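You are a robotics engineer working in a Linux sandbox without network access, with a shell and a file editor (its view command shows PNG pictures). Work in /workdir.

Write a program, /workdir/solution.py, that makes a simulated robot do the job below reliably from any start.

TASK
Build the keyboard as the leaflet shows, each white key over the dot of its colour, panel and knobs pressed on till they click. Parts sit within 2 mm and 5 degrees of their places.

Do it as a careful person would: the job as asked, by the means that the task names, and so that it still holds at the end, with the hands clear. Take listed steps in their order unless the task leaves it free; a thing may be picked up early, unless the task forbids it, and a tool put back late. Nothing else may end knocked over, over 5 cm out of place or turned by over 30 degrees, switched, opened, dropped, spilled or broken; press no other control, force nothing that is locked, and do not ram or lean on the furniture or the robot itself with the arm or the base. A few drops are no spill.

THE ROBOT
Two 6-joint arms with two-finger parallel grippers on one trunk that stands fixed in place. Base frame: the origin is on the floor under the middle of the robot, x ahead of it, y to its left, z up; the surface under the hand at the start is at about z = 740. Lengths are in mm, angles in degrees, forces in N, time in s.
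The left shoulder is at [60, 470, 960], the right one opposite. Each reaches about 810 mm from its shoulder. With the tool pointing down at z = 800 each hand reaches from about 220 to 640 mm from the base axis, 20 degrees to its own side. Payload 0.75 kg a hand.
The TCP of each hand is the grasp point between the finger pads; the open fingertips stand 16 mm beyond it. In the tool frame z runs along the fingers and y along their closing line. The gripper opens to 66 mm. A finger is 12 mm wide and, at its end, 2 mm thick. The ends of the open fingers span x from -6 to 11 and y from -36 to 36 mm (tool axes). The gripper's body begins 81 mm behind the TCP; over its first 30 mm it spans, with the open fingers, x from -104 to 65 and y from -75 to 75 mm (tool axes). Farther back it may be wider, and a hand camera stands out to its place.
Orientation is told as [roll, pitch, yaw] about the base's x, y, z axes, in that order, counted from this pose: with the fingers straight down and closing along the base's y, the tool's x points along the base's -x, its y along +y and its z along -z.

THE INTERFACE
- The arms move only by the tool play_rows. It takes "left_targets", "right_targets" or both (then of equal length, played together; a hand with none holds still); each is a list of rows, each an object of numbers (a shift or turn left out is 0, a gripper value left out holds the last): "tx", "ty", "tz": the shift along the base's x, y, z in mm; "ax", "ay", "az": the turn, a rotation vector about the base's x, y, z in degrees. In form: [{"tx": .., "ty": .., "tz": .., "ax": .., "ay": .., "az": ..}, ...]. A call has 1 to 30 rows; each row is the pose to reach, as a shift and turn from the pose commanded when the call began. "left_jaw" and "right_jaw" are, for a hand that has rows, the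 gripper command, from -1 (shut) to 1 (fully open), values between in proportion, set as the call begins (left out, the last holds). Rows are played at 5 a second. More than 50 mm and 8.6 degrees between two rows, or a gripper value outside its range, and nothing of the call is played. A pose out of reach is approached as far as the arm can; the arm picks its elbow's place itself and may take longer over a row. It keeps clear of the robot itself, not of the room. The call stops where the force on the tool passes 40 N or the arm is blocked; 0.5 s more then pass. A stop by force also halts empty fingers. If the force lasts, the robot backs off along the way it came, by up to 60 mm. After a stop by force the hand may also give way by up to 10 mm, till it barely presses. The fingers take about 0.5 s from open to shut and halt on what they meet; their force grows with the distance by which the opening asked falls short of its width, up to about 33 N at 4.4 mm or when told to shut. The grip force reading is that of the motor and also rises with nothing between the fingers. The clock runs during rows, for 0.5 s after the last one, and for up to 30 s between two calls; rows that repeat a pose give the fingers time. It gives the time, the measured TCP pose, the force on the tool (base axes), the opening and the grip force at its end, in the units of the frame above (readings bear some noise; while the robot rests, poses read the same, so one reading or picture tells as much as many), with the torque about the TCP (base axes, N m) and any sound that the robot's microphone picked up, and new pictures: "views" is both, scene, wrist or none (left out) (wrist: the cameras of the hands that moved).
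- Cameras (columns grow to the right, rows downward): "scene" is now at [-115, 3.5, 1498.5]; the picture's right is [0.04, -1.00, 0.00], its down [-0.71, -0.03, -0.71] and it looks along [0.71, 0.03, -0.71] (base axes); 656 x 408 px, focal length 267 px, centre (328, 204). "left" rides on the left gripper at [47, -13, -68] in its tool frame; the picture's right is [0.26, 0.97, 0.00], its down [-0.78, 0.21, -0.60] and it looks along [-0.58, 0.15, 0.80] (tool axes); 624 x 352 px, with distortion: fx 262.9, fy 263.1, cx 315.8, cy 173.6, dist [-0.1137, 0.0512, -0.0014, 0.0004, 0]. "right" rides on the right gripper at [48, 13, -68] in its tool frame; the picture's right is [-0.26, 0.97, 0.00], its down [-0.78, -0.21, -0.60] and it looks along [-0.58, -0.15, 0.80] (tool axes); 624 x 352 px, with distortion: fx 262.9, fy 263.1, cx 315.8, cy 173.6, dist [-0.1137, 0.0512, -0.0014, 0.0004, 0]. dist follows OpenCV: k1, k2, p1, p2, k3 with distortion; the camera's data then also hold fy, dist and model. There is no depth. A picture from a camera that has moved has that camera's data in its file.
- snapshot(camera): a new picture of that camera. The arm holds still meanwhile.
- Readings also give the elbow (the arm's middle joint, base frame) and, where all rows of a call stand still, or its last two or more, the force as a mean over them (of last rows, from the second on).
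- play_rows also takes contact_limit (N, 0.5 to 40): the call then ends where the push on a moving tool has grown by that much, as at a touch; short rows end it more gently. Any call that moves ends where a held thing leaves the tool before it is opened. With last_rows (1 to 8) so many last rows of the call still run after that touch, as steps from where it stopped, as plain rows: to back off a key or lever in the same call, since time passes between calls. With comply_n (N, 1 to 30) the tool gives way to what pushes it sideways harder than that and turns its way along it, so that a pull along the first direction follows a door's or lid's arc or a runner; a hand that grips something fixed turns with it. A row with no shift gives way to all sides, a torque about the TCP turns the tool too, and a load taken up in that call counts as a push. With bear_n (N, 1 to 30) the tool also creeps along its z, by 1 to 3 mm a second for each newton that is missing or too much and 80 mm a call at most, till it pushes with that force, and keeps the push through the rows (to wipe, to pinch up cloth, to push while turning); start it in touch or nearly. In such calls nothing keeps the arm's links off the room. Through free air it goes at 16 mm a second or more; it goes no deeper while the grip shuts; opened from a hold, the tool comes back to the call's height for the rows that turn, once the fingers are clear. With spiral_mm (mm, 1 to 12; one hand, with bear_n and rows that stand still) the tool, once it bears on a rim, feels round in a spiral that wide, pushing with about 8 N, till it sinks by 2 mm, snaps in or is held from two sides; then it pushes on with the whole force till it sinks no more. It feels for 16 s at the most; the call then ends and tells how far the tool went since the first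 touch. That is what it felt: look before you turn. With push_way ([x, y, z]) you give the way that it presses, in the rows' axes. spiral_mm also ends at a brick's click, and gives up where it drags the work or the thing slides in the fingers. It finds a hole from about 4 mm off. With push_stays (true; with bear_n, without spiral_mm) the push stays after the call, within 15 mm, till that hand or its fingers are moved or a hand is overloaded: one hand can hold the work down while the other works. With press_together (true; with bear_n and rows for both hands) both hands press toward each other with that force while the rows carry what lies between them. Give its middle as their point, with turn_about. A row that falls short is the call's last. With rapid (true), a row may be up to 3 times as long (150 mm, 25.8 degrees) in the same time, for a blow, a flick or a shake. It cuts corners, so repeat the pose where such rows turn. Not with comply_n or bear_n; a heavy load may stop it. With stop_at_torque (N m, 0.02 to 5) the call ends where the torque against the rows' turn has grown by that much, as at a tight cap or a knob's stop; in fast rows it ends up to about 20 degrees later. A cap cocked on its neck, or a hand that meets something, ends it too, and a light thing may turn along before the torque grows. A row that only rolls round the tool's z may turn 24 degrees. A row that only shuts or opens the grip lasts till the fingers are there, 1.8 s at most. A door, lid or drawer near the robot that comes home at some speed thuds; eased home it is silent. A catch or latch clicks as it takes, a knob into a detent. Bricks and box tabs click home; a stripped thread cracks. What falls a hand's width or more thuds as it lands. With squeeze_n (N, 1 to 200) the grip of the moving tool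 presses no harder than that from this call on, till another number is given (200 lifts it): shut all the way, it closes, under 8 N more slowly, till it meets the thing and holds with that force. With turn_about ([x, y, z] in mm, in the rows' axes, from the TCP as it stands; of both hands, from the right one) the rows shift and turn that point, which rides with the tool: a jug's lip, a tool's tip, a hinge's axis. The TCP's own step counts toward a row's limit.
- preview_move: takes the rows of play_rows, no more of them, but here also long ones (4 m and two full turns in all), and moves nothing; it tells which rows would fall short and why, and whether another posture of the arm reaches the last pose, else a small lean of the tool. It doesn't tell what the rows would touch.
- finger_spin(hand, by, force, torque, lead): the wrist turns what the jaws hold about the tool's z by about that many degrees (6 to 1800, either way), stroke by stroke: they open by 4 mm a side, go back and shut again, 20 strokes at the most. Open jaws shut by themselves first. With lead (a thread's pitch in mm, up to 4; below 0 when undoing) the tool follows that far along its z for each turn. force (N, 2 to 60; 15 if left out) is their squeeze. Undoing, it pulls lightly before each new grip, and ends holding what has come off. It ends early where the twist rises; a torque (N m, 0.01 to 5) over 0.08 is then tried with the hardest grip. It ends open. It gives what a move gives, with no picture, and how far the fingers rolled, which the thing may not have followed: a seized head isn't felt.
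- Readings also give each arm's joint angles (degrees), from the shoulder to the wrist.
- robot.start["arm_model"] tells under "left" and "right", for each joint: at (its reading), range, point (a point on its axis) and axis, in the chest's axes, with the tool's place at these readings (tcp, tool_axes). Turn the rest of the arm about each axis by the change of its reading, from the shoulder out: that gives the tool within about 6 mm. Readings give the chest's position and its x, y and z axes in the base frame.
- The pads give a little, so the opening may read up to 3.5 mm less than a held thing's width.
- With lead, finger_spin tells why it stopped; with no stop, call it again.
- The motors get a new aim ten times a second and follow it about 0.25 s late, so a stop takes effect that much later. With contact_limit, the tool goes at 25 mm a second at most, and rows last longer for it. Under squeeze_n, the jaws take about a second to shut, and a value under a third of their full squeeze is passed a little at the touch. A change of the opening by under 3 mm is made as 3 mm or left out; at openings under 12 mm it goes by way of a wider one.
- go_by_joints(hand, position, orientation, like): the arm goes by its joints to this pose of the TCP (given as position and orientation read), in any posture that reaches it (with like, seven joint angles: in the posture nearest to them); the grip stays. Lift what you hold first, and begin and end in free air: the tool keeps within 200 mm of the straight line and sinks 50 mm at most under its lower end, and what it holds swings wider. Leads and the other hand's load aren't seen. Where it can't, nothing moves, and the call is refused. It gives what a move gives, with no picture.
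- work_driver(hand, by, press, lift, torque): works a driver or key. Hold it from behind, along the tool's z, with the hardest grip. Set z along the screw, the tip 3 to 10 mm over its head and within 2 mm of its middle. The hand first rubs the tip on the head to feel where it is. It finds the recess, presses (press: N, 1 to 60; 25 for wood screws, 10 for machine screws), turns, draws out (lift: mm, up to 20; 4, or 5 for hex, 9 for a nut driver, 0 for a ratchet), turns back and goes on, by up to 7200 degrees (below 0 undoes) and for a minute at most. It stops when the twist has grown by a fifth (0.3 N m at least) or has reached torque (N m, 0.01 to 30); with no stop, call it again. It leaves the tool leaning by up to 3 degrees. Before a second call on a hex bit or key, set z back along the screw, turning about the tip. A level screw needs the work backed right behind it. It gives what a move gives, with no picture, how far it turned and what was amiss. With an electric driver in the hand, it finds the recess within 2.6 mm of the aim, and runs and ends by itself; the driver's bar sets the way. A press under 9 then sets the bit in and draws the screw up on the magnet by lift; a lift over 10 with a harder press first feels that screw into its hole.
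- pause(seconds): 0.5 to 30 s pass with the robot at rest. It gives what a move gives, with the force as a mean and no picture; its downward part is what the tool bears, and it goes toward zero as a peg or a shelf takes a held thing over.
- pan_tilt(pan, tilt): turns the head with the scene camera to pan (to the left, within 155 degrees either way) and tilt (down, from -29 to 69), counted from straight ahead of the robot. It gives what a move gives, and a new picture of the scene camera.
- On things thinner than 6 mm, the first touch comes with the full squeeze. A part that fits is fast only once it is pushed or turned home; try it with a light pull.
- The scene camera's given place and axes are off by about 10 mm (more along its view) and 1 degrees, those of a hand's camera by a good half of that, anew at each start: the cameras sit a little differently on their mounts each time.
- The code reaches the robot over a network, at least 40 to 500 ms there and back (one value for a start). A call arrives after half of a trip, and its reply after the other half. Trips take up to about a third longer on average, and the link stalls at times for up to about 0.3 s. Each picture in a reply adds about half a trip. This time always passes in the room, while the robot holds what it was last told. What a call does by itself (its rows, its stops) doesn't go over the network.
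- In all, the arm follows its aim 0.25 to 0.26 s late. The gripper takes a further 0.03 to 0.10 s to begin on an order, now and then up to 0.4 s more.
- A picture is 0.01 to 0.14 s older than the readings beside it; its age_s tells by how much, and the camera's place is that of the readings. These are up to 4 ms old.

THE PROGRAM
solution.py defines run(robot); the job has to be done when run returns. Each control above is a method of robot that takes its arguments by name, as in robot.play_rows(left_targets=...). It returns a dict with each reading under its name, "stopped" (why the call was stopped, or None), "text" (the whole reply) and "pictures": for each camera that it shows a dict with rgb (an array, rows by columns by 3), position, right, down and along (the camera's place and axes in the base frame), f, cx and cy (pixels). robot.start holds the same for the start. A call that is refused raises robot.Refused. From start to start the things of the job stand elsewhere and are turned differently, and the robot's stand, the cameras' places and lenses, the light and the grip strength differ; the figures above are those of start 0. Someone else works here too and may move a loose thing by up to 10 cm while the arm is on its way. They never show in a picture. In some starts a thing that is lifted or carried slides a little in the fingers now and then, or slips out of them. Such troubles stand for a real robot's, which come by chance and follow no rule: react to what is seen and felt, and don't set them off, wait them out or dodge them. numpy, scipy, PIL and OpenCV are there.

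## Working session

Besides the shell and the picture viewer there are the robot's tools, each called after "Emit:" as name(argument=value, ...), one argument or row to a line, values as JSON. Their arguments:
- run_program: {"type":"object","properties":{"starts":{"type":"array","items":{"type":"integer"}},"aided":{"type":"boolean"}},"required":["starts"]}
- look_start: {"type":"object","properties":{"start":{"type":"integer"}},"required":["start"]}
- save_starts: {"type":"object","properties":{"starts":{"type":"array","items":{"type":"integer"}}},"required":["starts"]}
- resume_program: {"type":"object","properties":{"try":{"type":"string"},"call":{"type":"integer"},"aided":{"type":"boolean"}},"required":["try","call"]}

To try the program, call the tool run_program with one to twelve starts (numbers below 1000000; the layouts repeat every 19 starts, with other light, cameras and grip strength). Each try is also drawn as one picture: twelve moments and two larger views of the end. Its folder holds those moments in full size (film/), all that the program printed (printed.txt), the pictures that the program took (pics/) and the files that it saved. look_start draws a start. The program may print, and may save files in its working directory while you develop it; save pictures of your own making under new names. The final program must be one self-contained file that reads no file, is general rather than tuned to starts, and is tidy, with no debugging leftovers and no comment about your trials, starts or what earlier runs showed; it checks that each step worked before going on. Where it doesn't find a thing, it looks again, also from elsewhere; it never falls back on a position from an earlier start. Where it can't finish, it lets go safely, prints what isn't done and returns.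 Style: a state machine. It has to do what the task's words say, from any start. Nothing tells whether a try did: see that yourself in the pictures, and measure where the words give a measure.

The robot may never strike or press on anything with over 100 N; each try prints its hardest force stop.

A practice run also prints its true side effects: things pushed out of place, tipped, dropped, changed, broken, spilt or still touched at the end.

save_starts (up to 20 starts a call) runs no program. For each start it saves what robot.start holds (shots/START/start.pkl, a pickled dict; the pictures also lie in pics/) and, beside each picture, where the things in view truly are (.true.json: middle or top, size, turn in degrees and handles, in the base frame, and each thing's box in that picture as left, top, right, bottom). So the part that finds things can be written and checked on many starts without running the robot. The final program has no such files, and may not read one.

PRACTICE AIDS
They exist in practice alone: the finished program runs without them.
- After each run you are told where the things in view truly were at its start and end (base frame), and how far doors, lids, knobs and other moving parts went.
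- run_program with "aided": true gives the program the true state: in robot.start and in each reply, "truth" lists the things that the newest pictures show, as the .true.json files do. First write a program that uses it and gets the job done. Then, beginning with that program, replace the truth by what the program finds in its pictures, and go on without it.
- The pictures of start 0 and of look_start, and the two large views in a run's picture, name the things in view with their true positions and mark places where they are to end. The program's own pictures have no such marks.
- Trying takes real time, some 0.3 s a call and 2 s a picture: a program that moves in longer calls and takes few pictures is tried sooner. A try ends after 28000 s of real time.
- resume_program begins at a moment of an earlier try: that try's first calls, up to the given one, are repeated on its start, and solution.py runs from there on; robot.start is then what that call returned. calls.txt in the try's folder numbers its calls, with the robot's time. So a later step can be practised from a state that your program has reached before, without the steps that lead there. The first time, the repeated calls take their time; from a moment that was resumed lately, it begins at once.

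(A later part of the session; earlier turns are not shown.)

```bash
cd /workdir; cat src/30_views.py src/40_arm.py
```

```text
# ---------------------------------------------------------------- pictures and model fitting

GLARE = 0.2


class View:
    """An undistorted picture, its camera's pose and the pixels that the fingers leave free."""

    def __init__(self, picture, pose):
        self.pose, self.f = pose, picture['f']
        rgb = picture['rgb'].astype(np.float32)
        height, width = rgb.shape[:2]
        self.centre = np.array([picture['cx'], picture['cy']], float)
        self.free = np.ones((height, width), np.uint8)
        if 'dist' in picture:
            lens = np.array([[self.f, 0, picture['cx']], [0, picture['fy'], picture['cy']], [0, 0, 1]])
            self.centre += (20, 12)
            plain = np.array([[self.f, 0, self.centre[0]], [0, self.f, self.centre[1]], [0, 0, 1]])
            maps = cv2.initUndistortRectifyMap(lens, np.array(picture['dist'], float), None, plain,
                                               (width + 40, height + 24), cv2.CV_32FC1)
            rgb = cv2.remap(rgb, *maps, cv2.INTER_CUBIC, borderMode=cv2.BORDER_REPLICATE)
            self.free = cv2.remap(self.free, *maps, cv2.INTER_NEAREST)
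        self.rgb = rgb
        self.free = cv2.erode(self.free, np.ones((5, 5), np.uint8), borderValue=0)
        self.inside = self.free.copy()

    def project(self, points):
        local = apply(inv(self.pose), points)
        return self.f * local[..., :2] / np.maximum(local[..., 2:], 4.0) + self.centre

    def ground(self, pixels, height):
        """Where the rays through these pixels meet a level plane."""
        pixels = np.asarray(pixels, float)
        rays = ((pixels - self.centre) / self.f) @ self.pose[:3, :2].T + self.pose[:3, 2]
        return self.pose[:3, 3] + rays * (height - self.pose[2, 3]) / np.minimum(rays[..., 2:], -0.05)

    def is_free(self, pixels):
        column, row = np.round(pixels).astype(int).T
        return self.free[np.clip(row, 0, len(self.free) - 1), np.clip(column, 0, self.free.shape[1] - 1)] > 0

    def colours(self, pixels):
        pixels = pixels.astype(np.float32)
        return cv2.remap(self.rgb, pixels[..., 0], pixels[..., 1], cv2.INTER_CUBIC, borderMode=cv2.BORDER_REPLICATE)

    def paint(self, canvas, shape, pose, value=1, origin=(0, 0), top_only=False):
        for solid in shape.solids:
            corners = solid.corners
            if top_only:
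                face = np.argmax(solid.normals @ pose[2, :3])
                corners = corners[corners @ solid.normals[face] > solid.offsets[face] - 0.1]
            fill_hull(canvas, self.project(apply(pose, corners)) - origin, value)
        return canvas

    def visible(self, shape, pose, blockers=()):
        """The shape's edge samples in sight, and for each the way in space toward its brighter side."""
        eye = apply(inv(pose), self.pose[:3, 3])
        rows = shape.samples
        pixels = self.project(apply(pose, rows[:, :3]))
        rays = eye - rows[:, :3]
        rays /= norm(rays)[:, None]
        facing = np.stack([(rows[:, 6:9] * rays).sum(1), (rows[:, 9:12] * rays).sum(1)], 1)
        outline = facing.min(1) <= 0
        keep = np.where(rows[:, 12] > 0, outline & (facing.max(1) > 0), facing.max(1) > 0.12)
        keep &= self.is_free(pixels) & (np.abs((rows[:, 3:6] * rays).sum(1)) < 0.97)
        rows, facing, outline = rows[keep], facing[keep], outline[keep]
        keep = np.ones(len(rows), bool)
        for other, other_pose in [(shape, pose), *blockers]:
            into = inv(other_pose) @ pose
            if other.solids and len(rows):
                keep &= ~other.hides(apply(into, rows[:, :3]), apply(into, eye))
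        rows, facing, outline = rows[keep], facing[keep], outline[keep]
        first, second = rows[:, 6:9], rows[:, 9:12]
        brighter = np.zeros((len(rows), 3))
        if shape.tone < 0:
            brighter = (first + second) * (outline | (facing.min(1) < 0.12))[:, None]
        elif shape.tone > 0:
            up = pose[2, :3]
            for top, side, seen in ((first, second, facing[:, 0]), (second, first, facing[:, 1])):
                brighter -= side * ((top @ up > 0.8) & (side @ up < 0.5) & (seen > 0))[:, None]
        return rows[:, :3], rows[:, 3:6], brighter

    def edges(self, shape, pose, window, blockers=()):
        """Looks for the shape's edges within a window: points, pixels found, normals and weights."""
        points, tangents, brighter = self.visible(shape, pose, blockers)
        if not len(points):
            return points, np.zeros((0, 2)), np.zeros((0, 2)), np.zeros(0)
        pixels = self.project(apply(pose, points))
        along = self.project(apply(pose, points + 0.2 * tangents)) - pixels
        along /= norm(along)[:, None] + 1e-9
        across = along[:, ::-1] * (-1, 1)
        polarity = np.sign(((self.project(apply(pose, points + 0.2 * brighter)) - pixels) * across).sum(1))
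        polarity *= norm(brighter) > 0
        steps = np.arange(-window - 1.5, window + 1.51, 0.5)
        track = pixels[:, None] + steps[:, None] * across[:, None]
        profile = sum(self.colours(track + k * along[:, None]) for k in (-1, 0, 1)) / 3
        slope, light_slope = (np.where(polarity[:, None] == 0, norm(change), polarity[:, None] * change.sum(2) / 3 ** 0.5)
                              for change in (level[:, 2:] - level[:, :-2] for level in (profile, profile ** 2)))
        steps, index = steps[1:-1], np.arange(len(points))
        peak = slope[:, 2:-2] * (slope[:, 2:-2] >= np.maximum(slope[:, 1:-3], slope[:, 3:-1]))
        best = np.argmax(peak * np.exp(-0.5 * (steps[2:-2] / window) ** 2), 1)
        weight = np.clip((peak[index, best] - 5) / 15, 0, 1)
        best += 1 + np.argmax([light_slope[index, best + k] for k in (1, 2, 3)], 0)
        before, top, after = (light_slope[index, best + k] for k in (-1, 0, 1))
        offset = steps[best] + np.clip(0.25 * (before - after) / np.minimum(before - 2 * top + after, -1e-6), -0.4, 0.4)
        worth = np.where((polarity == 0) & (shape.tone != 0), 0.3, 1)
        return points, pixels + (offset + GLARE * polarity)[:, None] * across, across, np.c_[weight * worth, worth]


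def fill_hull(canvas, pixels, value):
    hull = cv2.convexHull(np.round(np.clip(pixels, -3e3, 3e3) * 16).astype(np.int32))
    cv2.fillConvexPoly(canvas, hull, value, cv2.LINE_8, 4)


class Fit:
    """A shape's pose fitted to the edges in some views, held loosely to a guess.

    Each sight is (view, shape, blockers). `spread` gives the guess's uncertainty in the shape's own frame.
    `share` is the part of the expected edges that was found in place and `count` their number; `ends` is
    that part among the edges that fix the shape lengthwise or sideways, whichever is less.
    """

    def __init__(self, sights, guess, spread, windows=(6, 4, 2.5, 2), start=None):
        self.pose = guess if start is None else start
        self.share, self.count, self.ends, self.information = 0.0, 0, 0.0, np.zeros((6, 6))
        hold = 1 / np.array(spread, float) ** 2
        for window in windows:
            found = [(view, *view.edges(shape, self.pose, window, blockers)) for view, shape, blockers in sights]
            found = [item for item in found if len(item[1])]
            if not found:
                return
            weight, worth = np.concatenate([item[4] for item in found]).T
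            for _ in range(4):
                error, slopes = (np.concatenate(part) for part in zip(*(self.misfit(*item[:4]) for item in found)))
                trust = weight / (1 + (3 * error / window) ** 2) * 16 / window ** 2
                self.information = slopes.T @ (slopes * trust[:, None])
                pull = slopes.T @ (trust * error) + hold * untwist(inv(guess) @ self.pose)
                self.pose = self.pose @ twist(-np.linalg.solve(self.information + np.diag(hold), pull))
        weight = weight * np.exp(-0.5 * (error / 0.7) ** 2)
        bearing = slopes[:, :2] ** 2 / (slopes[:, :3] ** 2).sum(1, keepdims=True)
        self.count = weight.sum()
        self.share, self.ends = self.count / worth.sum(), (weight @ bearing / (worth @ bearing + 0.5)).min()

    @property
    def merit(self):
        return self.share * (self.ends + 0.5) * self.count ** 0.3

    def misfit(self, view, points, pixels, across):
        into = inv(view.pose) @ self.pose
        local = apply(into, points)
        depth = np.maximum(local[:, 2:], 4.0)
        flat = local[:, :2] / depth
        error = ((view.f * flat + view.centre - pixels) * across).sum(1)
        slope = (view.f / depth * np.c_[across, -(across * flat).sum(1)]) @ into[:3, :3]
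        return error, np.c_[slope, np.radians(np.cross(points, slope))]


def match(view, evidence, layers, poses, reach, margin=2, top_only=False):
    """Slides each pose's painted outline over a map of evidence: (score, moved pose), the best first."""
    results, shape = [], layers[0][0]
    for pose in poses:
        pixels = view.project(apply(pose, shape.corners))
        low, high = np.floor(pixels.min(0)).astype(int) - margin, np.ceil(pixels.max(0)).astype(int) + margin
        if (high - low).max() > 900:
            continue
        stamp = np.zeros((high - low)[::-1], np.float32)
        for layer, value in layers:
            view.paint(stamp, layer, pose, value, low, top_only)
        window = cv2.warpAffine(evidence, np.float32([[1, 0, reach - low[0]], [0, 1, reach - low[1]]]),
                                tuple(int(n) for n in high - low + 2 * reach), flags=cv2.INTER_NEAREST)
        _, score, _, place = cv2.minMaxLoc(cv2.matchTemplate(window, stamp, cv2.TM_CCORR))
        middle = apply(pose, shape.middle)
        moved = view.ground(view.project(middle) + np.array(place) - reach, middle[2])
        results.append((score, shift(*(moved - middle)) @ pose))
    return sorted(results, key=lambda result: -result[0])


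def best_fit(sights, guess, spread, scatter, tries, windows=(5, 3, 2, 2)):
    """The best of several fits that begin scattered about the guess."""
    random, middle = np.random.default_rng(0), shift(*sights[0][1].middle)
    starts = [guess @ middle @ twist(random.normal(size=6) * scatter * bool(k)) @ inv(middle) for k in range(tries)]
    return max((Fit(sights, guess, spread, windows, start) for start in starts), key=lambda fit: fit.merit)


# ---------------------------------------------------------------- the arms

UPPER_ARM, FOREARM, WRIST_TO_TCP = (60.0, 300.0), 300.0, 199.7
JOINT_LOW = np.array([-150.0, -60.0, 26.0, -160.0, 12.0, -168.0])
JOINT_HIGH = np.array([150.0, 68.5, 165.0, 160.0, 120.0, 168.0])
HALF_SLACK = np.array([0.13, 0.83, 0.35, 0.11, 0.18, 0.17])
RUN_UP = np.array([0.15, 0.45, 0.3, 0.3, 0.3, 0.4])
EASY_ROOM = np.array([10.0, 10.0, 25.0, 15.0, 15.0, 12.0])
STIFFNESS = np.radians([43.0, 265.0, 227.0, 10.4, 37.0, 10.4]) * 1000
PARKED = np.array([-15.0, 5, 105, 0, 65, -80])
DOWN = turn('y', 180)
DOWNWARD = np.array([0.0, 0.0, -1.0])
TIP = (4.25, 0.0, 16.1)
OPEN = 66.0

MOUNTS = {side: frame((47.6, 12.55 * s, -68.15), Rotation.from_matrix(
    [[-0.256 * s, -0.7757, -0.5769], [0.9667, -0.2055 * s, -0.1528 * s], [0, -0.5968, 0.8024]]).as_matrix())
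    for side, s in (('left', -1), ('right', 1))}

# One finger in the tool's frame, y counted from its inner face: its straight edges, and two hulls.
FINGER_EDGES = [((8.8, 2.73, 14.69), (17.31, 19.73, -24.57), 30), ((7.2, -0.08, 16.2), (1.4, -0.13, 16.13), 6),
                ((-1.24, 0.05, 14.28), (-19.61, 5.18, -35.83), 30)]
FINGER_HULLS = [np.array([(9.1, 0, 16.2), (9.1, 2.1, 16.2), (-0.6, 0, 16.1), (-0.6, 2.1, 16.1), (19.4, 24.2, -34.8),
                          (22.4, 6.6, -34.8), (-30.3, 8.2, -65), (-30.3, 25, -65)]),
                np.array([(x, y, z) for y in (6.9, 26.2) for x, z in
                          [*circle(15.7, -50.7, 13.2, 16), (-20, -55), (15.7, -78), (18.5, -33)]])]


BODY = np.array([(x, y, -81) for x in np.linspace(-30, 30, 6) for y in np.linspace(-75, 75, 14)]
                + [(x, y, z) for x, z in ((-42, -81), (-54, -81), (-66, -81), (-78, -85), (-91, -90), (-104, -95),
                                          (-104, -108), (-104, -121), (-104, -135)) for y in np.linspace(-33, 33, 7)]
                + [(x, y, z) for x, z in ((40, -72), (48, -65), (57, -59), (66, -68), (66, -80)) for y in np.linspace(-26, 26, 6)])
FINGER = np.concatenate([np.linspace(FINGER_HULLS[0][i], FINGER_HULLS[0][j], n) for i, j, n in
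                         ((0, 2, 4), (1, 3, 4), (0, 5, 14), (1, 4, 14), (2, 6, 22), (3, 7, 22))])
TRAVEL_Z = 828.0


def both_fingers(points, width):
    points = points + (0, width / 2, 0)
    return points, points * (1, -1, 1)


def hand_points(width):
    return np.concatenate([BODY, *both_fingers(FINGER, width)])


class FingerOutline:
    """The fingers' straight edges at one opening, in the form that `Fit` takes."""
    solids, tone = (), 0

    def __init__(self, width):
        self.samples = np.array([np.r_[point, (line[1] - line[0]) / norm(line[1] - line[0]), 0, 0, -1, 0, 0, -1, 0]
                                 for edge in FINGER_EDGES
                                 for line in both_fingers(np.linspace(*edge), width) for point in line])


def hand_axes(yaw, lean):
    """Fingers down, turned by yaw; a lean brings the camera on top."""
    return turn('z', yaw) @ turn('y', lean) @ DOWN


class Blocked(Exception):
    """A move was stopped or could not be made."""


class Arm:
    """One arm with its calibration, driven in joint space with the joints' slack made up for."""

    def __init__(self, robot, side):
        self.robot, self.side = robot, side
        self.sign = -1 if side == 'left' else 1
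        self.shoulder = np.array([60.0, -470.0 * self.sign, 960.0])
        self.offsets, self.seat, self.mount = np.zeros(6), SAME, MOUNTS[side]
        self.trim, self.way = np.zeros(6), np.ones(6)
        self.load = None
        self.read(robot.start)
        self.meant, self.aim = self.joints, self.forward(self.joints + self.sag(self.joints))

    def forward(self, q):
        s = self.sign
        return (shift(*self.shoulder) @ turn('z', s * q[0]) @ turn('y', q[1]) @ shift(UPPER_ARM[0], 0, UPPER_ARM[1])
                @ turn('y', q[2]) @ shift(z=FOREARM) @ turn('z', s * q[3]) @ turn('y', q[4]) @ turn('z', s * q[5])
                @ shift(z=WRIST_TO_TCP))

    def inverse(self, pose):
        """The joints' angles for a pose or a stack of poses."""
        x, y, z = np.moveaxis(pose[..., :3, 3] - pose[..., :3, 2] * WRIST_TO_TCP - self.shoulder, -1, 0)
        upper, crook, swing = np.hypot(*UPPER_ARM), np.arctan2(*UPPER_ARM), np.arctan2(y, x)
        bend = np.arccos(np.clip((x * x + y * y + z * z - upper ** 2 - FOREARM ** 2) / (2 * upper * FOREARM), -1, 1))
        lift = np.arctan2(np.hypot(x, y), z) - np.arctan2(FOREARM * np.sin(bend), upper + FOREARM * np.cos(bend))
        rows = np.moveaxis(pose[..., :3, :3], (-2, -1), (0, 1))
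        ahead, side = np.cos(swing) * rows[0] + np.sin(swing) * rows[1], np.cos(swing) * rows[1] - np.sin(swing) * rows[0]
        under = np.cos(lift + bend) * ahead - np.sin(lift + bend) * rows[2]
        along = np.sin(lift + bend) * ahead + np.cos(lift + bend) * rows[2]
        return np.degrees(np.stack([self.sign * swing, lift - crook, bend + crook, self.sign * np.arctan2(side[2], under[2]),
                                    np.arccos(np.clip(along[2], -1, 1)), self.sign * np.arctan2(along[1], -along[0])], -1))

    def sag(self, q):
        """What gravity asks of the command beyond the joints' angles."""
        return np.array([0, -0.94 * np.sin(np.radians(q[1])) - 0.97, -0.53 * np.sin(np.radians(q[1] + q[2])), 0, 0.08, 0])

    def read(self, reply):
        self.reply = reply
        axes = Rotation.from_euler('xyz', reply[self.side + '_orientation'], degrees=True).as_matrix()
        self.reading = frame(reply[self.side + '_position'], axes @ DOWN[:3, :3])
        self.joints = self.inverse(self.reading)
        self.width = reply[self.side + '_width']

    def tool_at(self, q):
        return self.forward(q + self.offsets) @ self.seat

    @property
    def tool(self):
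        return self.tool_at(self.joints)

    def solve(self, tool):
        return self.inverse(tool @ inv(self.seat)) - self.offsets

    def strain(self, tools, rise=70.0):
        """How near poses, and the same poses raised, bring the joints to their limits; infinite beyond them."""
        q = np.stack([self.solve(tools), self.solve(shift(z=rise) @ tools)])
        room = np.minimum(q - JOINT_LOW, JOINT_HIGH - q).min(0)
        return np.where(room.min(-1) > 0, (np.clip(1 - room / EASY_ROOM, 0, 1) ** 2).sum(-1), np.inf)

    def view(self):
        """The hand camera's picture of the last reply, or a new one."""
        if self.side not in self.reply.get('pictures', ()):
            self.play([self.aim], views='wrist')
        view = View(self.reply['pictures'][self.side], self.tool @ self.mount)
        view.joints, view.width = self.joints, self.width
        self.mask_fingers(view)
        return view

    def mask_fingers(self, view):
        fingers = np.zeros_like(view.free)
        for hull in FINGER_HULLS:
            for points in both_fingers(hull, self.width):
                fill_hull(fingers, view.project(apply(self.tool, points)), 1)
        view.free[cv2.dilate(fingers, np.ones((9, 9), np.uint8)) > 0] = 0

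    def heard(self, sound):
        return sound in self.reply['text'].lower()

    def play(self, aims, width=None, **options):
        """Plays commanded poses as rows, with more rows between those that lie far apart."""
        rows, last = [], self.aim
        for aim in aims:
            step = untwist(inv(last) @ aim)
            count = int(max(norm(step[:3]) / 48, norm(step[3:]) / 8.3)) + 1
            rows += [last @ twist(step * (k + 1) / count) for k in range(count)]
            last = aim
        if width is not None:
            options[self.side + '_jaw'] = float(np.clip(width / OPEN * 2 - 1, -1, 1))
        views = options.pop('views', 'none')
        while rows:
            chunk, rows = rows[:30], rows[30:]
            moves = [np.r_[row[:3, 3] - self.aim[:3, 3], untwist(row @ inv(self.aim))[3:]] for row in chunk]
            options[self.side + '_targets'] = [dict(zip(('tx', 'ty', 'tz', 'ax', 'ay', 'az'), move.tolist())) for move in moves]
            self.read(self.robot.play_rows(views='none' if rows else views, **options))
            self.aim = chunk[-1]
            if self.reply['stopped'] or 'out of reach' in self.reply['text']:
                self.aim = self.forward(self.joints + self.sag(self.joints))
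                raise Blocked(self.reply['stopped'] or 'out of reach')

    def command(self, q, way):
        slack = HALF_SLACK + (0, 0.59 * np.sin(np.radians(max(q[1], 0))), 0, 0, 0, 0)
        return self.forward(q + self.sag(q) + self.trim + slack * way)

    def follow(self, path, then=(), way=None, rest=1, learn=0.5, **options):
        """Leads the joints along a path, taking up each joint's slack where it turns round.

        The angles in `then` follow with the slack taken up in the given way.
        """
        last, aims = self.joints, []
        for q in path:
            moving = np.abs(q - last) > 0.015
            self.way = np.where(moving, np.sign(q - last), self.way)
            aims.append(self.command(q, self.way))
            last = np.where(moving, q, last)
        for last in then:
            self.way = way
            aims.append(self.command(last, way))
        self.play(aims + aims[-1:] * rest, **options)
        self.meant, self.trim = last, self.trim + learn * (last - self.joints)

    def poise(self, tool, down=DOWNWARD, lead=(), **options):
        """Comes to rest just short of a pose, with every joint's slack taken up as for a descent through it."""
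        q = self.solve(tool)
        rate = self.solve(shift(*down) @ tool) - q
        way = np.where(rate >= 0, 1.0, -1.0)
        step = 4 * rate + way * RUN_UP
        for _ in range(4):
            self.follow([*lead, *[q - 2 * step] * 3], [q - 1.5 * step, q - step], way, 2, 0.8, **options)
            lead, beyond = (), self.joints - q
            foreseen = self.tool_at(q + np.where(beyond * way > 0, beyond, 0.2 * (beyond + step)))
            if norm(apply(foreseen, TIP) - apply(tool, TIP)) < 0.9:
                break

    def sink(self, tool, drop, down=DOWNWARD, **options):
        """Goes on from being poised, through the pose and by `drop` beyond it, without turning a joint round."""
        below = [self.solve(shift(*depth * down) @ tool) for depth in np.linspace(0, drop, int(drop / 3.5) + 2)]
        self.follow([], [*np.linspace(self.meant, below[0], 4)[1:3], *below], self.way, 2, 0, **options)

    def press(self, tool, force, **options):
        """Bears straight down at the fingertips, asking of each joint what makes it give its share of the force."""
        q = self.solve(tool)
        levers = np.array([apply(self.tool_at(q + step), TIP)[2] - apply(tool, TIP)[2] for step in 0.1 * np.eye(6)]) / np.radians(0.1)
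        give = -force * levers / STIFFNESS
        way = np.where(np.abs(levers) > 15, np.sign(give), self.way)
        self.follow([], [q + give * 0.7, q + give], way, 3, 0, **options)

    def straight(self, start, goal, step):
        motion = untwist(inv(start) @ goal)
        count = int(max(norm(motion[:3]) / step, norm(motion[3:]) * 5 / step)) + 1
        return [self.solve(start @ twist(motion * (k + 1) / count)) for k in range(count)]

    def line(self, tool, step=12.0, **options):
        """Moves the tool straight to a pose."""
        self.follow(self.straight(self.tool, tool, step), **options)

    def lifted(self, tool):
        """The pose, raised till the hand and its load are at travelling height."""
        points = hand_points(OPEN)
        if self.load is not None:
            points = np.r_[points, apply(self.load.held, self.load.shape.corners)]
        return shift(z=max(0.0, TRAVEL_Z - apply(tool, points)[:, 2].min())) @ tool

    def route(self, tool):
        """The path up to travelling height, across by the joints, and down to a pose."""
        here = self.tool
        up, over = self.lifted(here), self.lifted(tool)
        start, goal = self.solve(up), self.solve(over)
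        poses = [self.tool_at(start + (goal - start) * t) for t in np.linspace(0, 1, 9)]
        steps = np.array([untwist(inv(a) @ b) for a, b in zip(poses, poses[1:])])
        count = int(8 * max(norm(steps[:, :3]).max() / 42, norm(steps[:, 3:]).max() / 7.5)) + 1
        path = self.straight(here, up, 20.0) if up[2, 3] > here[2, 3] + 1 else []
        for t in np.r_[0.4, np.arange(1, count + 1) + 0.1, count + 0.7, count + 1] / (count + 1):
            path.append(self.solve(self.lifted(self.tool_at(start + (goal - start) * t))))
        return path + (self.straight(over, tool, 15.0) if over[2, 3] > tool[2, 3] + 1 else [])

    def travel(self, tool, **options):
        self.follow(self.route(tool), **options)

    def park(self):
        if np.abs(self.joints - PARKED).max() > 5:
            self.travel(self.tool_at(PARKED))

    def grip(self, width, rows=2, **options):
        self.play([self.aim] * rows, width=width, **options)

    def looking(self, target, distance, axes):
        """The tool's poses that show a point in the clear part of the picture, and the camera's rays to it."""
        rays = (axes @ self.mount)[..., :3, :3] @ (0, -0.17, 0.985)
        tools = axes.copy()
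        tools[..., :3, 3] = target - distance * rays - axes[..., :3, :3] @ self.mount[:3, 3]
        return tools, rays
```

```bash
cd /workdir; cat src/50_calibration.py src/60_finding.py
```

```text
# ---------------------------------------------------------------- calibration

def redness(view):
    red, green, blue = cv2.split(view.rgb)
    return (np.clip((red - 1.75 * np.maximum(green, blue) - 5) / 10, -1, 1) * view.free).astype(np.float32)


def spot_case(view):
    """The case's rough pose in a picture of the whole table, or None."""
    evidence = redness(view)
    _, _, stats, centres = cv2.connectedComponentsWithStats(cv2.dilate(np.uint8(evidence > 0), np.ones((5, 5))))
    found = []
    for centre in centres[1:][stats[1:, 4] > 150]:
        x, y, _ = view.ground(centre, MAT_Z + 25)
        if 200 < x < 800 and abs(y) < 600:
            poses = [shift(x, y, MAT_Z + 10.5) @ turn('z', yaw) @ shift(-64, -23) for yaw in range(-40, 41, 5)]
            for reach in (30, 5):
                best = match(view, evidence, CASE_LAYERS, poses, reach, margin=12)[0]
                poses = [best[1] @ shift(64, 23) @ turn('z', yaw) @ shift(-64, -23) for yaw in range(-6, 7)]
            found += [best] if best[1][0, 3] > 250 else []
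    score, pose = max(found, key=lambda result: result[0], default=(0, None))
    return pose if score > 500 * (view.f / 270) ** 2 else None


def fit_case_from_afar(view, guess):
    """Fits the case in a picture of a camera whose pose is known only roughly."""
    evidence = redness(view)
    for reach, yaws in ((90, range(-12, 13, 3)), (10, range(-3, 4))):
        poses = [guess @ shift(64, 23, z) @ turn('z', yaw) @ shift(-64, -23) for yaw in yaws for z in (-14, 0, 14)]
        guess = match(view, evidence, CASE_LAYERS, poses, reach, margin=12)[0][1]
    random, best = np.random.default_rng(0), None
    for attempt in range(14):
        start = guess @ shift(64, 23) @ twist(random.normal(size=6) * (3, 3, 5, 2.5, 2.5, 1) * bool(attempt)) @ shift(-64, -23)
        fit = Fit([(view, CASE, ())], guess, (15, 15, 15, 5, 5, 5), (10, 7, 5, 3, 2, 2), start)
        best = fit if best is None or fit.count > best.count else best
        if best.share > 0.5 and attempt > 2:
            break
    return best


def fit_mount(arm, views):
    """Finds where the camera sits from the fingers' outlines. Tells whether it did."""
    for view in views:
        view.pose, view.free = MOUNTS[arm.side], view.inside
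    sights = [(view, FingerOutline(view.width), ()) for view in views]
    random, best = np.random.default_rng(0), None
    for attempt in range(60):
        start = twist(random.normal(size=6) * (5, 4, 6, 0.3, 0.3, 0.3) * bool(attempt))
        fit = Fit(sights, SAME, (5, 5, 7, 1, 1, 1), (30, 20, 10, 5, 3, 2, 2), start)
        best = fit if best is None or fit.count > best.count else best
        if best.share > 0.7 and attempt > 5:
            break
    arm.mount = inv(best.pose) @ MOUNTS[arm.side]
    return best.share > 0.5


class Calibration:
    """Finds the case's pose and the errors of the joints' readings from the hand cameras' sights of the case."""
    SPREAD = np.r_[30, 30, 1.0, 0.1, 0.1, 3, np.tile(np.r_[[2.5] * 6, 0.8, 0.5, 0.8, 0.3, 0.3, 0.3], 2)]

    def __init__(self, arms, case):
        self.arms, self.guess, self.case = arms, case, case
        self.values, self.sights = np.zeros(30), []

    def add(self, arm, view, fit):
        floor = np.diag(np.array([0.3, 0.3, 0.3, 0.07, 0.07, 0.07]) ** 2)
        spread = 2 * np.linalg.inv(fit.information + 1e-4 * np.eye(6)) + floor
        self.sights.append((arm, view.joints, inv(view.pose) @ fit.pose, np.linalg.inv(np.linalg.cholesky(spread))))

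    def misfit(self, values):
        self.case = self.guess @ twist(values[:6])
        for arm, own in zip(self.arms, values[6:].reshape(2, 12)):
            arm.offsets, arm.seat = own[:6], twist(own[6:])
        errors = [weight @ untwist(inv(arm.tool_at(q) @ arm.mount @ seen) @ self.case) for arm, q, seen, weight in self.sights]
        return np.r_[np.ravel(errors), values / self.SPREAD]

    def solve(self):
        self.values = least_squares(self.misfit, self.values, loss='soft_l1', f_scale=2, max_nfev=25).x
        return self.misfit(self.values)[:6 * len(self.sights)].reshape(-1, 6)


# ---------------------------------------------------------------- finding the loose parts

# How much of the red, green and blue light each key's dot takes away.
DOTS = [(0.28, 1.18, 1.29), (0.06, 0.49, 0.95), (0.03, 0.14, 0.85), (0.87, 0.49, 0.89),
        (1.07, 0.40, 0.42), (1.02, 0.79, 0.38), (0.63, 0.97, 0.43), (0.01, 0.26, 0.19)]
PALE = WHITE_KEYS + [STRIP, PANEL]
TIPPED = {BLACK_KEY: (90, -90), WHEEL: (68, -68), KNOB: (90,), STRIP: (), PANEL: (),
          **{key: (25, -25, 90, -90, 180) for key in WHITE_KEYS}}
FLOORS = {STRIP: (8, 0), PANEL: (8, 0), WHEEL: (1.5,)}
SPIN_AXIS = {KNOB: 2, WHEEL: 1}


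class Thing:
    """A part that was seen. `sure` is false for a white key whose dot has not been read."""

    def __init__(self, shape, pose, quality, sure=True, distance=0.0, square=True):
        self.shape, self.pose, self.quality, self.sure = shape, squared(shape, pose) if square else pose, quality, sure
        self.rank = quality + 0.2 * sure - distance / 1500

    @property
    def middle(self):
        return apply(self.pose, self.shape.middle)

    @property
    def bottom(self):
        return apply(self.pose, self.shape.corners)[:, 2].min()

    @property
    def on_stand(self):
        return self.shape in (STRIP, PANEL, WHEEL) and self.pose[2, 2] > 0.98 and self.bottom > MAT_Z + (-3 if self.shape is WHEEL else 4)

    def overlaps(self, other):
        core = self.shape.middle + np.linspace(-0.4, 0.4, 21)[:, None] * (self.shape.high - self.shape.low) * longest(self.shape)
        return (other.shape.depth(apply(inv(other.pose) @ self.pose, core)) > -2).mean() > 0.25


def longest(shape):
    return np.eye(3)[np.argmax(shape.high - shape.low)]


def squared(shape, pose):
    """Of the poses in which a symmetric part looks the same, the plainest."""
    if shape in (STRIP, WHEEL) and pose[1, 1] < 0:
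        pose = pose @ turn('z', 180)
    if shape is WHEEL:
        return pose @ turn('y', np.degrees(np.arctan2(pose[2, 0], pose[2, 2])))
    if shape is KNOB:
        way = pose[0, :2] if abs(pose[2, 2]) > 0.8 else (pose[2, 1], -pose[2, 0])
        return pose @ turn('z', heading(way))
    return pose


def resting(shape, axes, x, y, floor):
    """The pose with these axes whose middle is over a point and whose lowest corner is on a floor."""
    middle = apply(axes, shape.middle)
    return shift(x - middle[0], y - middle[1], floor - apply(axes, shape.corners)[:, 2].min()) @ axes


def freedom(shape, pose, across, height, tilt, yaw):
    """A spread that is given for level and upright ways, in the shape's own frame."""
    upright = pose[2, :3] ** 2
    spread = np.r_[across ** (1 - upright) * height ** upright, tilt ** (1 - upright) * yaw ** upright]
    if shape in SPIN_AXIS:
        spread[3 + SPIN_AXIS[shape]] = 0.001
    if shape is STRIP:
        spread[4] = 0.1
    return spread


def dot_mismatch(view, shape, pose):
    """How unlike its own dot the colour at a white key's dot is (under 1: like it), or None if it isn't in sight."""
    dot, plain = (view.project(apply(pose, np.c_[circle(x, 0, 5.8, 16), np.full(16, 15.7)])) for x in (-18.1, 1.0))
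    ray = apply(inv(pose), view.pose[:3, 3]) - (-18.1, 0, 15.7)
    if view.is_free(dot).mean() < 0.7 or ray[2] < 0.35 * norm(ray):
        return None
    white, colour = (np.median(view.colours(pixels[None])[0], 0) for pixels in (plain, dot[view.is_free(dot)]))
    taken, own = np.log(np.maximum(white, 1) / np.maximum(colour, 1)) + 1e-6, DOTS[WHITE_KEYS.index(shape)]
    return max(angle_between(taken, own) / 14, abs(np.log(norm(taken) / norm(own))) / 0.75)


class Search:
    """Finds parts in one view: light and dark patches are matched with outlines, then fitted edge by edge."""

    def __init__(self, view, known, area, floor=MAT_Z - 3):
        self.view, self.known, self.floor, self.hints = view, list(known), floor, []
        self.scale = view.f / norm(view.ground(view.centre - (0, 50), floor) - view.pose[:3, 3])
        ground = view.ground(np.indices(view.free.shape)[::-1].transpose(1, 2, 0), floor + 8)
        self.open = view.free * area(ground) * (norm(ground - view.pose[:3, 3]) < 1.8 * (view.pose[2, 3] - floor))
        for shape, pose in self.known:
            self.cover(shape, pose)
        red, green, blue = cv2.split(cv2.GaussianBlur(view.rgb, (0, 0), 0.7).clip(8, 255))
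        usual = np.median(green[self.open > 0]) if self.open.any() else 128
        around = cv2.medianBlur(np.uint8(np.where(self.open > 0, green, usual)), min(int(70 * self.scale), 120) * 2 + 1)
        contrast = np.log(green / around)
        warmth, greenness = np.log((red + 10) / (blue + 10)), np.log((green + 10) / np.sqrt((red + 10) * (blue + 10)))
        mat = (self.open > 0) & (np.abs(warmth) < 0.2) & (np.abs(contrast) < 0.1)
        warmth -= np.median(warmth[mat]) if mat.sum() > 2000 else 0
        grey = np.minimum((0.32 - np.abs(warmth - 0.03)) / 0.06, (0.11 - np.abs(greenness - 0.02)) / 0.03)
        self.light = np.minimum((contrast - 0.15) / 0.08, grey).clip(-1, 1).astype(np.float32)
        self.dark = np.minimum((-0.4 - contrast) / 0.3, grey + 1).clip(-1, 1).astype(np.float32)

    def cover(self, shape, pose):
        self.open[cv2.dilate(self.view.paint(np.zeros_like(self.open), shape, pose), np.ones((5, 5))) > 0] = 0

    def patches(self, evidence):
        """The place and area of each patch that nothing known explains, the largest first."""
        solid = cv2.morphologyEx(np.uint8(evidence > 0) * self.open, cv2.MORPH_OPEN, np.ones((int(2.5 * self.scale) + 2,) * 2))
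        count, labels, stats, centres = cv2.connectedComponentsWithStats(solid)
        for k in sorted(range(1, count), key=lambda k: -stats[k, 4]):
            place = self.view.ground(centres[k], self.floor + 15)
            away = place - self.view.pose[:3, 3]
            area = stats[k, 4] * (away @ self.view.pose[:3, 2]) ** 3 / self.view.f ** 2 / -away[2]
            if area > 90:
                yield place, area

    def outlines(self, shape, poses, reach):
        evidence = (self.light if shape in PALE else self.dark) * self.open
        return match(self.view, evidence, [(shape, 1)], poses, int(reach * self.scale) + 1, top_only=shape in PALE)

    def fill(self, shape, pose):
        """The part of the outline that is in sight, and the part of that which has the shape's tone."""
        stamp = self.view.paint(np.zeros_like(self.open), shape, pose, top_only=shape in PALE) * self.open > 0
        pixels = self.view.project(apply(pose, shape.samples[:, :3]))
        seen = self.view.is_free(pixels).mean() * stamp.any()
        if shape is KNOB:
            evidence = np.maximum(self.light, self.dark) if (self.dark[stamp] > 0).sum() > 0.06 * stamp.sum() else self.dark
        else:
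            evidence = self.light if shape in PALE else self.dark
        return seen, (evidence[stamp] > -0.5).sum() / (stamp.sum() + 1)

    def fit(self, shape, pose, tries=3):
        """The thing that a guess leads to. One view tells height and tilt only for the pale parts."""
        spread = freedom(shape, pose, 8, 6, 5, 5) if shape in PALE else freedom(shape, pose, 8, 0.1, 0.3, 5)
        near = [item for item in self.known if norm(apply(item[1], item[0].middle) - pose[:3, 3]) < 60 + norm(item[0].high - item[0].low)]
        fit = best_fit([(self.view, shape, near)], pose, spread, np.minimum(spread, (3, 1, 1, 2, 1, 1)), tries, (6, 4, 2.5, 2))
        seen, fill = self.fill(shape, fit.pose)
        quality, sure = (fit.share + fit.ends) / 2 * min(1, seen + 0.1) * min(1, fill / 0.7), True
        if shape in WHITE_KEYS:
            mismatch = dot_mismatch(self.view, shape, fit.pose)
            sure = mismatch is not None and mismatch < 1
            quality *= 1 - 0.05 * mismatch if sure else 0.5 if fit.pose[2, 2] > 0.6 else 0.9
        thing = Thing(shape, fit.pose, quality, sure, norm(fit.pose[:3, 3] - self.view.pose[:3, 3]))
        thing.quality *= self.floor - 16 < thing.bottom < self.floor + 45
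        return thing

    def explain(self, shapes, model, place, reach, turns, lift=0):
        """Finds where a model's outline fits near a place, then tries the shapes there, first level, then tipped."""
        poses = [resting(model, turn('z', yaw), *place[:2], self.floor + lift) for yaw in turns]
        score, pose = max(self.outlines(model, poses, reach), key=lambda result: result[0], default=(0, None))
        seen, fill = self.fill(model, pose) if score > 0 else (0, 0)
        if seen < 0.6 or fill < 0.5:
            return []
        middle, yaws = apply(pose, model.middle), heading(pose[:3, 0]) + np.linspace(-0.6, 0.6, 5) * turns.step
        things = []
        for rolls in ((0,), TIPPED[model]):
            guesses = []
            for shape, roll, back in itertools.product(shapes, rolls, (0, 180)):
                poses = [resting(shape, turn('z', yaw + back) @ turn('x', roll), *middle[:2], self.floor + lift)
                         for yaw in yaws[::1 + (len(rolls) > 2)]]
                for score, pose in self.outlines(shape, poses, 12)[:1]:
                    mismatch = dot_mismatch(self.view, shape, pose) if shape in WHITE_KEYS else None
                    guesses.append((score * (1 if mismatch is None else 2 if mismatch < 1.5 else 0.8), shape, pose))
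            guesses.sort(key=lambda guess: -guess[0])
            things += [self.fit(shape, pose) for _, shape, pose in guesses[:2 * len(rolls)]]
            if any(thing.quality > 0.7 for thing in things):
                break
        return things

    def light_things(self, place, area, shapes):
        things, whites = [], [shape for shape in shapes if shape in WHITE_KEYS]
        if KNOB in shapes and area < 300:
            things.append(self.fit(KNOB, resting(KNOB, SAME, *place[:2], self.floor)))
        if PANEL in shapes and area > 4000:
            things += self.explain([PANEL], PANEL, place, 50, range(0, 180, 5), 8)
        if whites and 500 < area and not any(thing.quality > 0.7 for thing in things):
            things += self.explain(whites, WHITE_KEYS[1], place, 40, range(0, 360, 7))
        if STRIP in shapes and 500 < area and not any(thing.quality > 0.7 for thing in things):
            things += self.explain([STRIP], STRIP, place, 60, range(0, 180, 4), 8)
        return things

    def dark_things(self, place, area, shapes):
        things = []
        if BLACK_KEY in shapes and area > 200:
            things += self.explain([BLACK_KEY], BLACK_KEY, place, 30, range(0, 360, 10))
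        if WHEEL in shapes and 300 < area < 3000 and not any(thing.quality > 0.7 for thing in things):
            things += self.explain([WHEEL], WHEEL, place, 15, range(0, 180, 10), 5)
        if KNOB in shapes and 150 < area < 600 and not any(thing.quality > 0.5 for thing in things):
            things += self.explain([KNOB], KNOB, place, 10, range(0, 180, 30))
        return things

    def find(self, shapes):
        """The things of these shapes. Patches left unexplained become hints."""
        found = []
        for evidence, explain in ((self.light, self.light_things), (self.dark, self.dark_things)):
            tried = []
            while len(tried) < 16:
                patch = next((patch for patch in self.patches(evidence) if all(norm(patch[0] - old) > 3 for old in tried)), None)
                if patch is None:
                    break
                tried.append(patch[0])
                best = max(explain(*patch, shapes), key=lambda thing: thing.quality, default=None)
                if best is not None and best.quality > 0.5:
                    found.append(best)
                    self.known.append((best.shape, best.pose))
                    self.cover(best.shape, best.pose)
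                else:
                    self.hints.append(patch)
        return found


class Bench:
    """What is known of the table: the case, the parts fitted to it, the loose parts and unexplained patches."""

    def __init__(self, case):
        self.case, self.fitted, self.things, self.hints, self.stands, self.failed = case, [], [], [], [], []
        self.missing = [STRIP, *WHITE_KEYS, *[BLACK_KEY] * 5, WHEEL, PANEL, *[KNOB] * 3]

    def area(self, points):
        points = apply(inv(self.case), points)
        return (points[..., 0] > -165) & (points[..., 0] < 250) & (np.abs(points[..., 1]) < 600)

    def fixtures(self):
        return [(CASE_HULL, self.case)] + [(shape, self.case) for shape in self.fitted]

    def observe(self, view):
        """Brings the list of loose things up to date with a view."""
        search = Search(view, self.fixtures(), self.area)
        pool, settled = [], []
        for thing in self.things:
            seen, fill = search.fill(thing.shape, thing.pose)
            again = [search.fit(thing.shape, thing.pose)] if seen > 0.6 else []
            pool += [other for other in again if other.quality > 0.5] + [thing] * int(seen < 0.5 or fill > 0.45)
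            settled += [other for other in again if other.quality > 0.8 and other.sure]
        for thing in settled:
            search.cover(thing.shape, thing.pose)
        fresh = search.find(list(dict.fromkeys(self.missing)))
        self.things = []
        for thing in sorted(pool + fresh, key=lambda thing: -thing.rank):
            twins = sum(other.shape is thing.shape and other.sure for other in self.things)
            if twins < self.missing.count(thing.shape) + (not thing.sure) and not any(
                    thing.overlaps(other) or other.overlaps(thing) for other in self.things):
                self.things.append(thing)
        self.hints = [hint for hint in self.hints if all(norm(hint[0] - new[0]) > 25 for new in search.hints)] + search.hints

    def odd_places(self):
        """Where the largest patches lie that belong to no known thing."""
        hints = [hint for hint in self.hints
                 if all(thing.shape.depth(apply(inv(thing.pose), hint[0])) < -15 for thing in self.things)]
        return [place for place, _ in sorted(hints, key=lambda hint: -hint[1])[:5]]

    def measure(self, thing, side, above):
        """Fixes a thing's pose from two views. Tells whether it was found in both."""
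        shape, others = thing.shape, self.surroundings(self.case) + [
            (other.shape, other.pose) for other in self.things if other is not thing and norm(other.middle - thing.middle) < 130]
        spread, middle = freedom(shape, thing.pose, 6, 6, 5, 5), shift(*thing.middle)
        guesses = [thing.pose] + [middle @ turn('z', 180) @ inv(middle) @ thing.pose] * (shape is BLACK_KEY)
        both = max((best_fit([(side, shape, others), (above, shape, others)], guess, spread, spread * 0.35, 6, (8, 5, 4, 3))
                    for guess in guesses), key=lambda fit: fit.merit)
        pose, exact = self.settled(shape, both.pose)
        spread = freedom(shape, pose, 3, *((0.1, 0.2) if exact else (0.7, 1)), 2)
        fits = [best_fit([(view, shape, others)], pose, spread, spread * 0.4, 4) for view in (side, above)]
        thing.pose = squared(shape, fits[1].pose)
        return min(fit.share for fit in fits) > 0.35 and norm(fits[0].pose[:3, 3] - fits[1].pose[:3, 3]) < 4

    def settled(self, shape, pose):
        """A pose that is nearly flat on the mat, the table or a stand, made exactly so; and whether it was."""
        local = inv(self.case) @ pose
        up = np.round(local[2, :3]) * (np.abs(local[2, :3]).max() > np.cos(np.radians(3.5 if shape in PALE else 6)))
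        if up.any():
            axes = frame((0, 0, 0), Rotation.align_vectors([(0, 0, 1)], [local[:3, :3] @ up])[0].as_matrix() @ local[:3, :3])
            middle = apply(local, shape.middle)
            for floor in MAT_LEVEL + np.array(FLOORS.get(shape, (0, TABLE_Z - MAT_Z))):
                flat = resting(shape, axes, *middle[:2], floor)
                if abs(apply(flat, shape.middle)[2] - middle[2]) < 3.5:
                    return self.case @ flat, True
        return pose, False

    def surroundings(self, case):
        return [(shape, case) for shape in (CASE, *self.fitted)]

    def fit_case(self, view, guess, others):
        """The case's pose in a close view, from its own edges and those of the parts on it; or None."""
        items = self.surroundings(guess)
        sights = [(view, shape, [item for item in items if item[0] is not shape] + others) for shape, _ in items]
        fit = best_fit(sights, guess, (3, 3, 3, 1, 1, 1), (1.5, 1.5, 1, 0.2, 0.2, 0.2), 3)
        return fit.pose if fit.share > 0.35 and fit.count > 40 else None

    def take(self, thing):
        self.things.remove(thing)
        if thing.on_stand:
            self.stands.append((STANDS[thing.shape], thing.pose))

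    def install(self, shape, slot):
        self.missing.remove(shape)
        self.fitted.append(shape.moved(slot))
```

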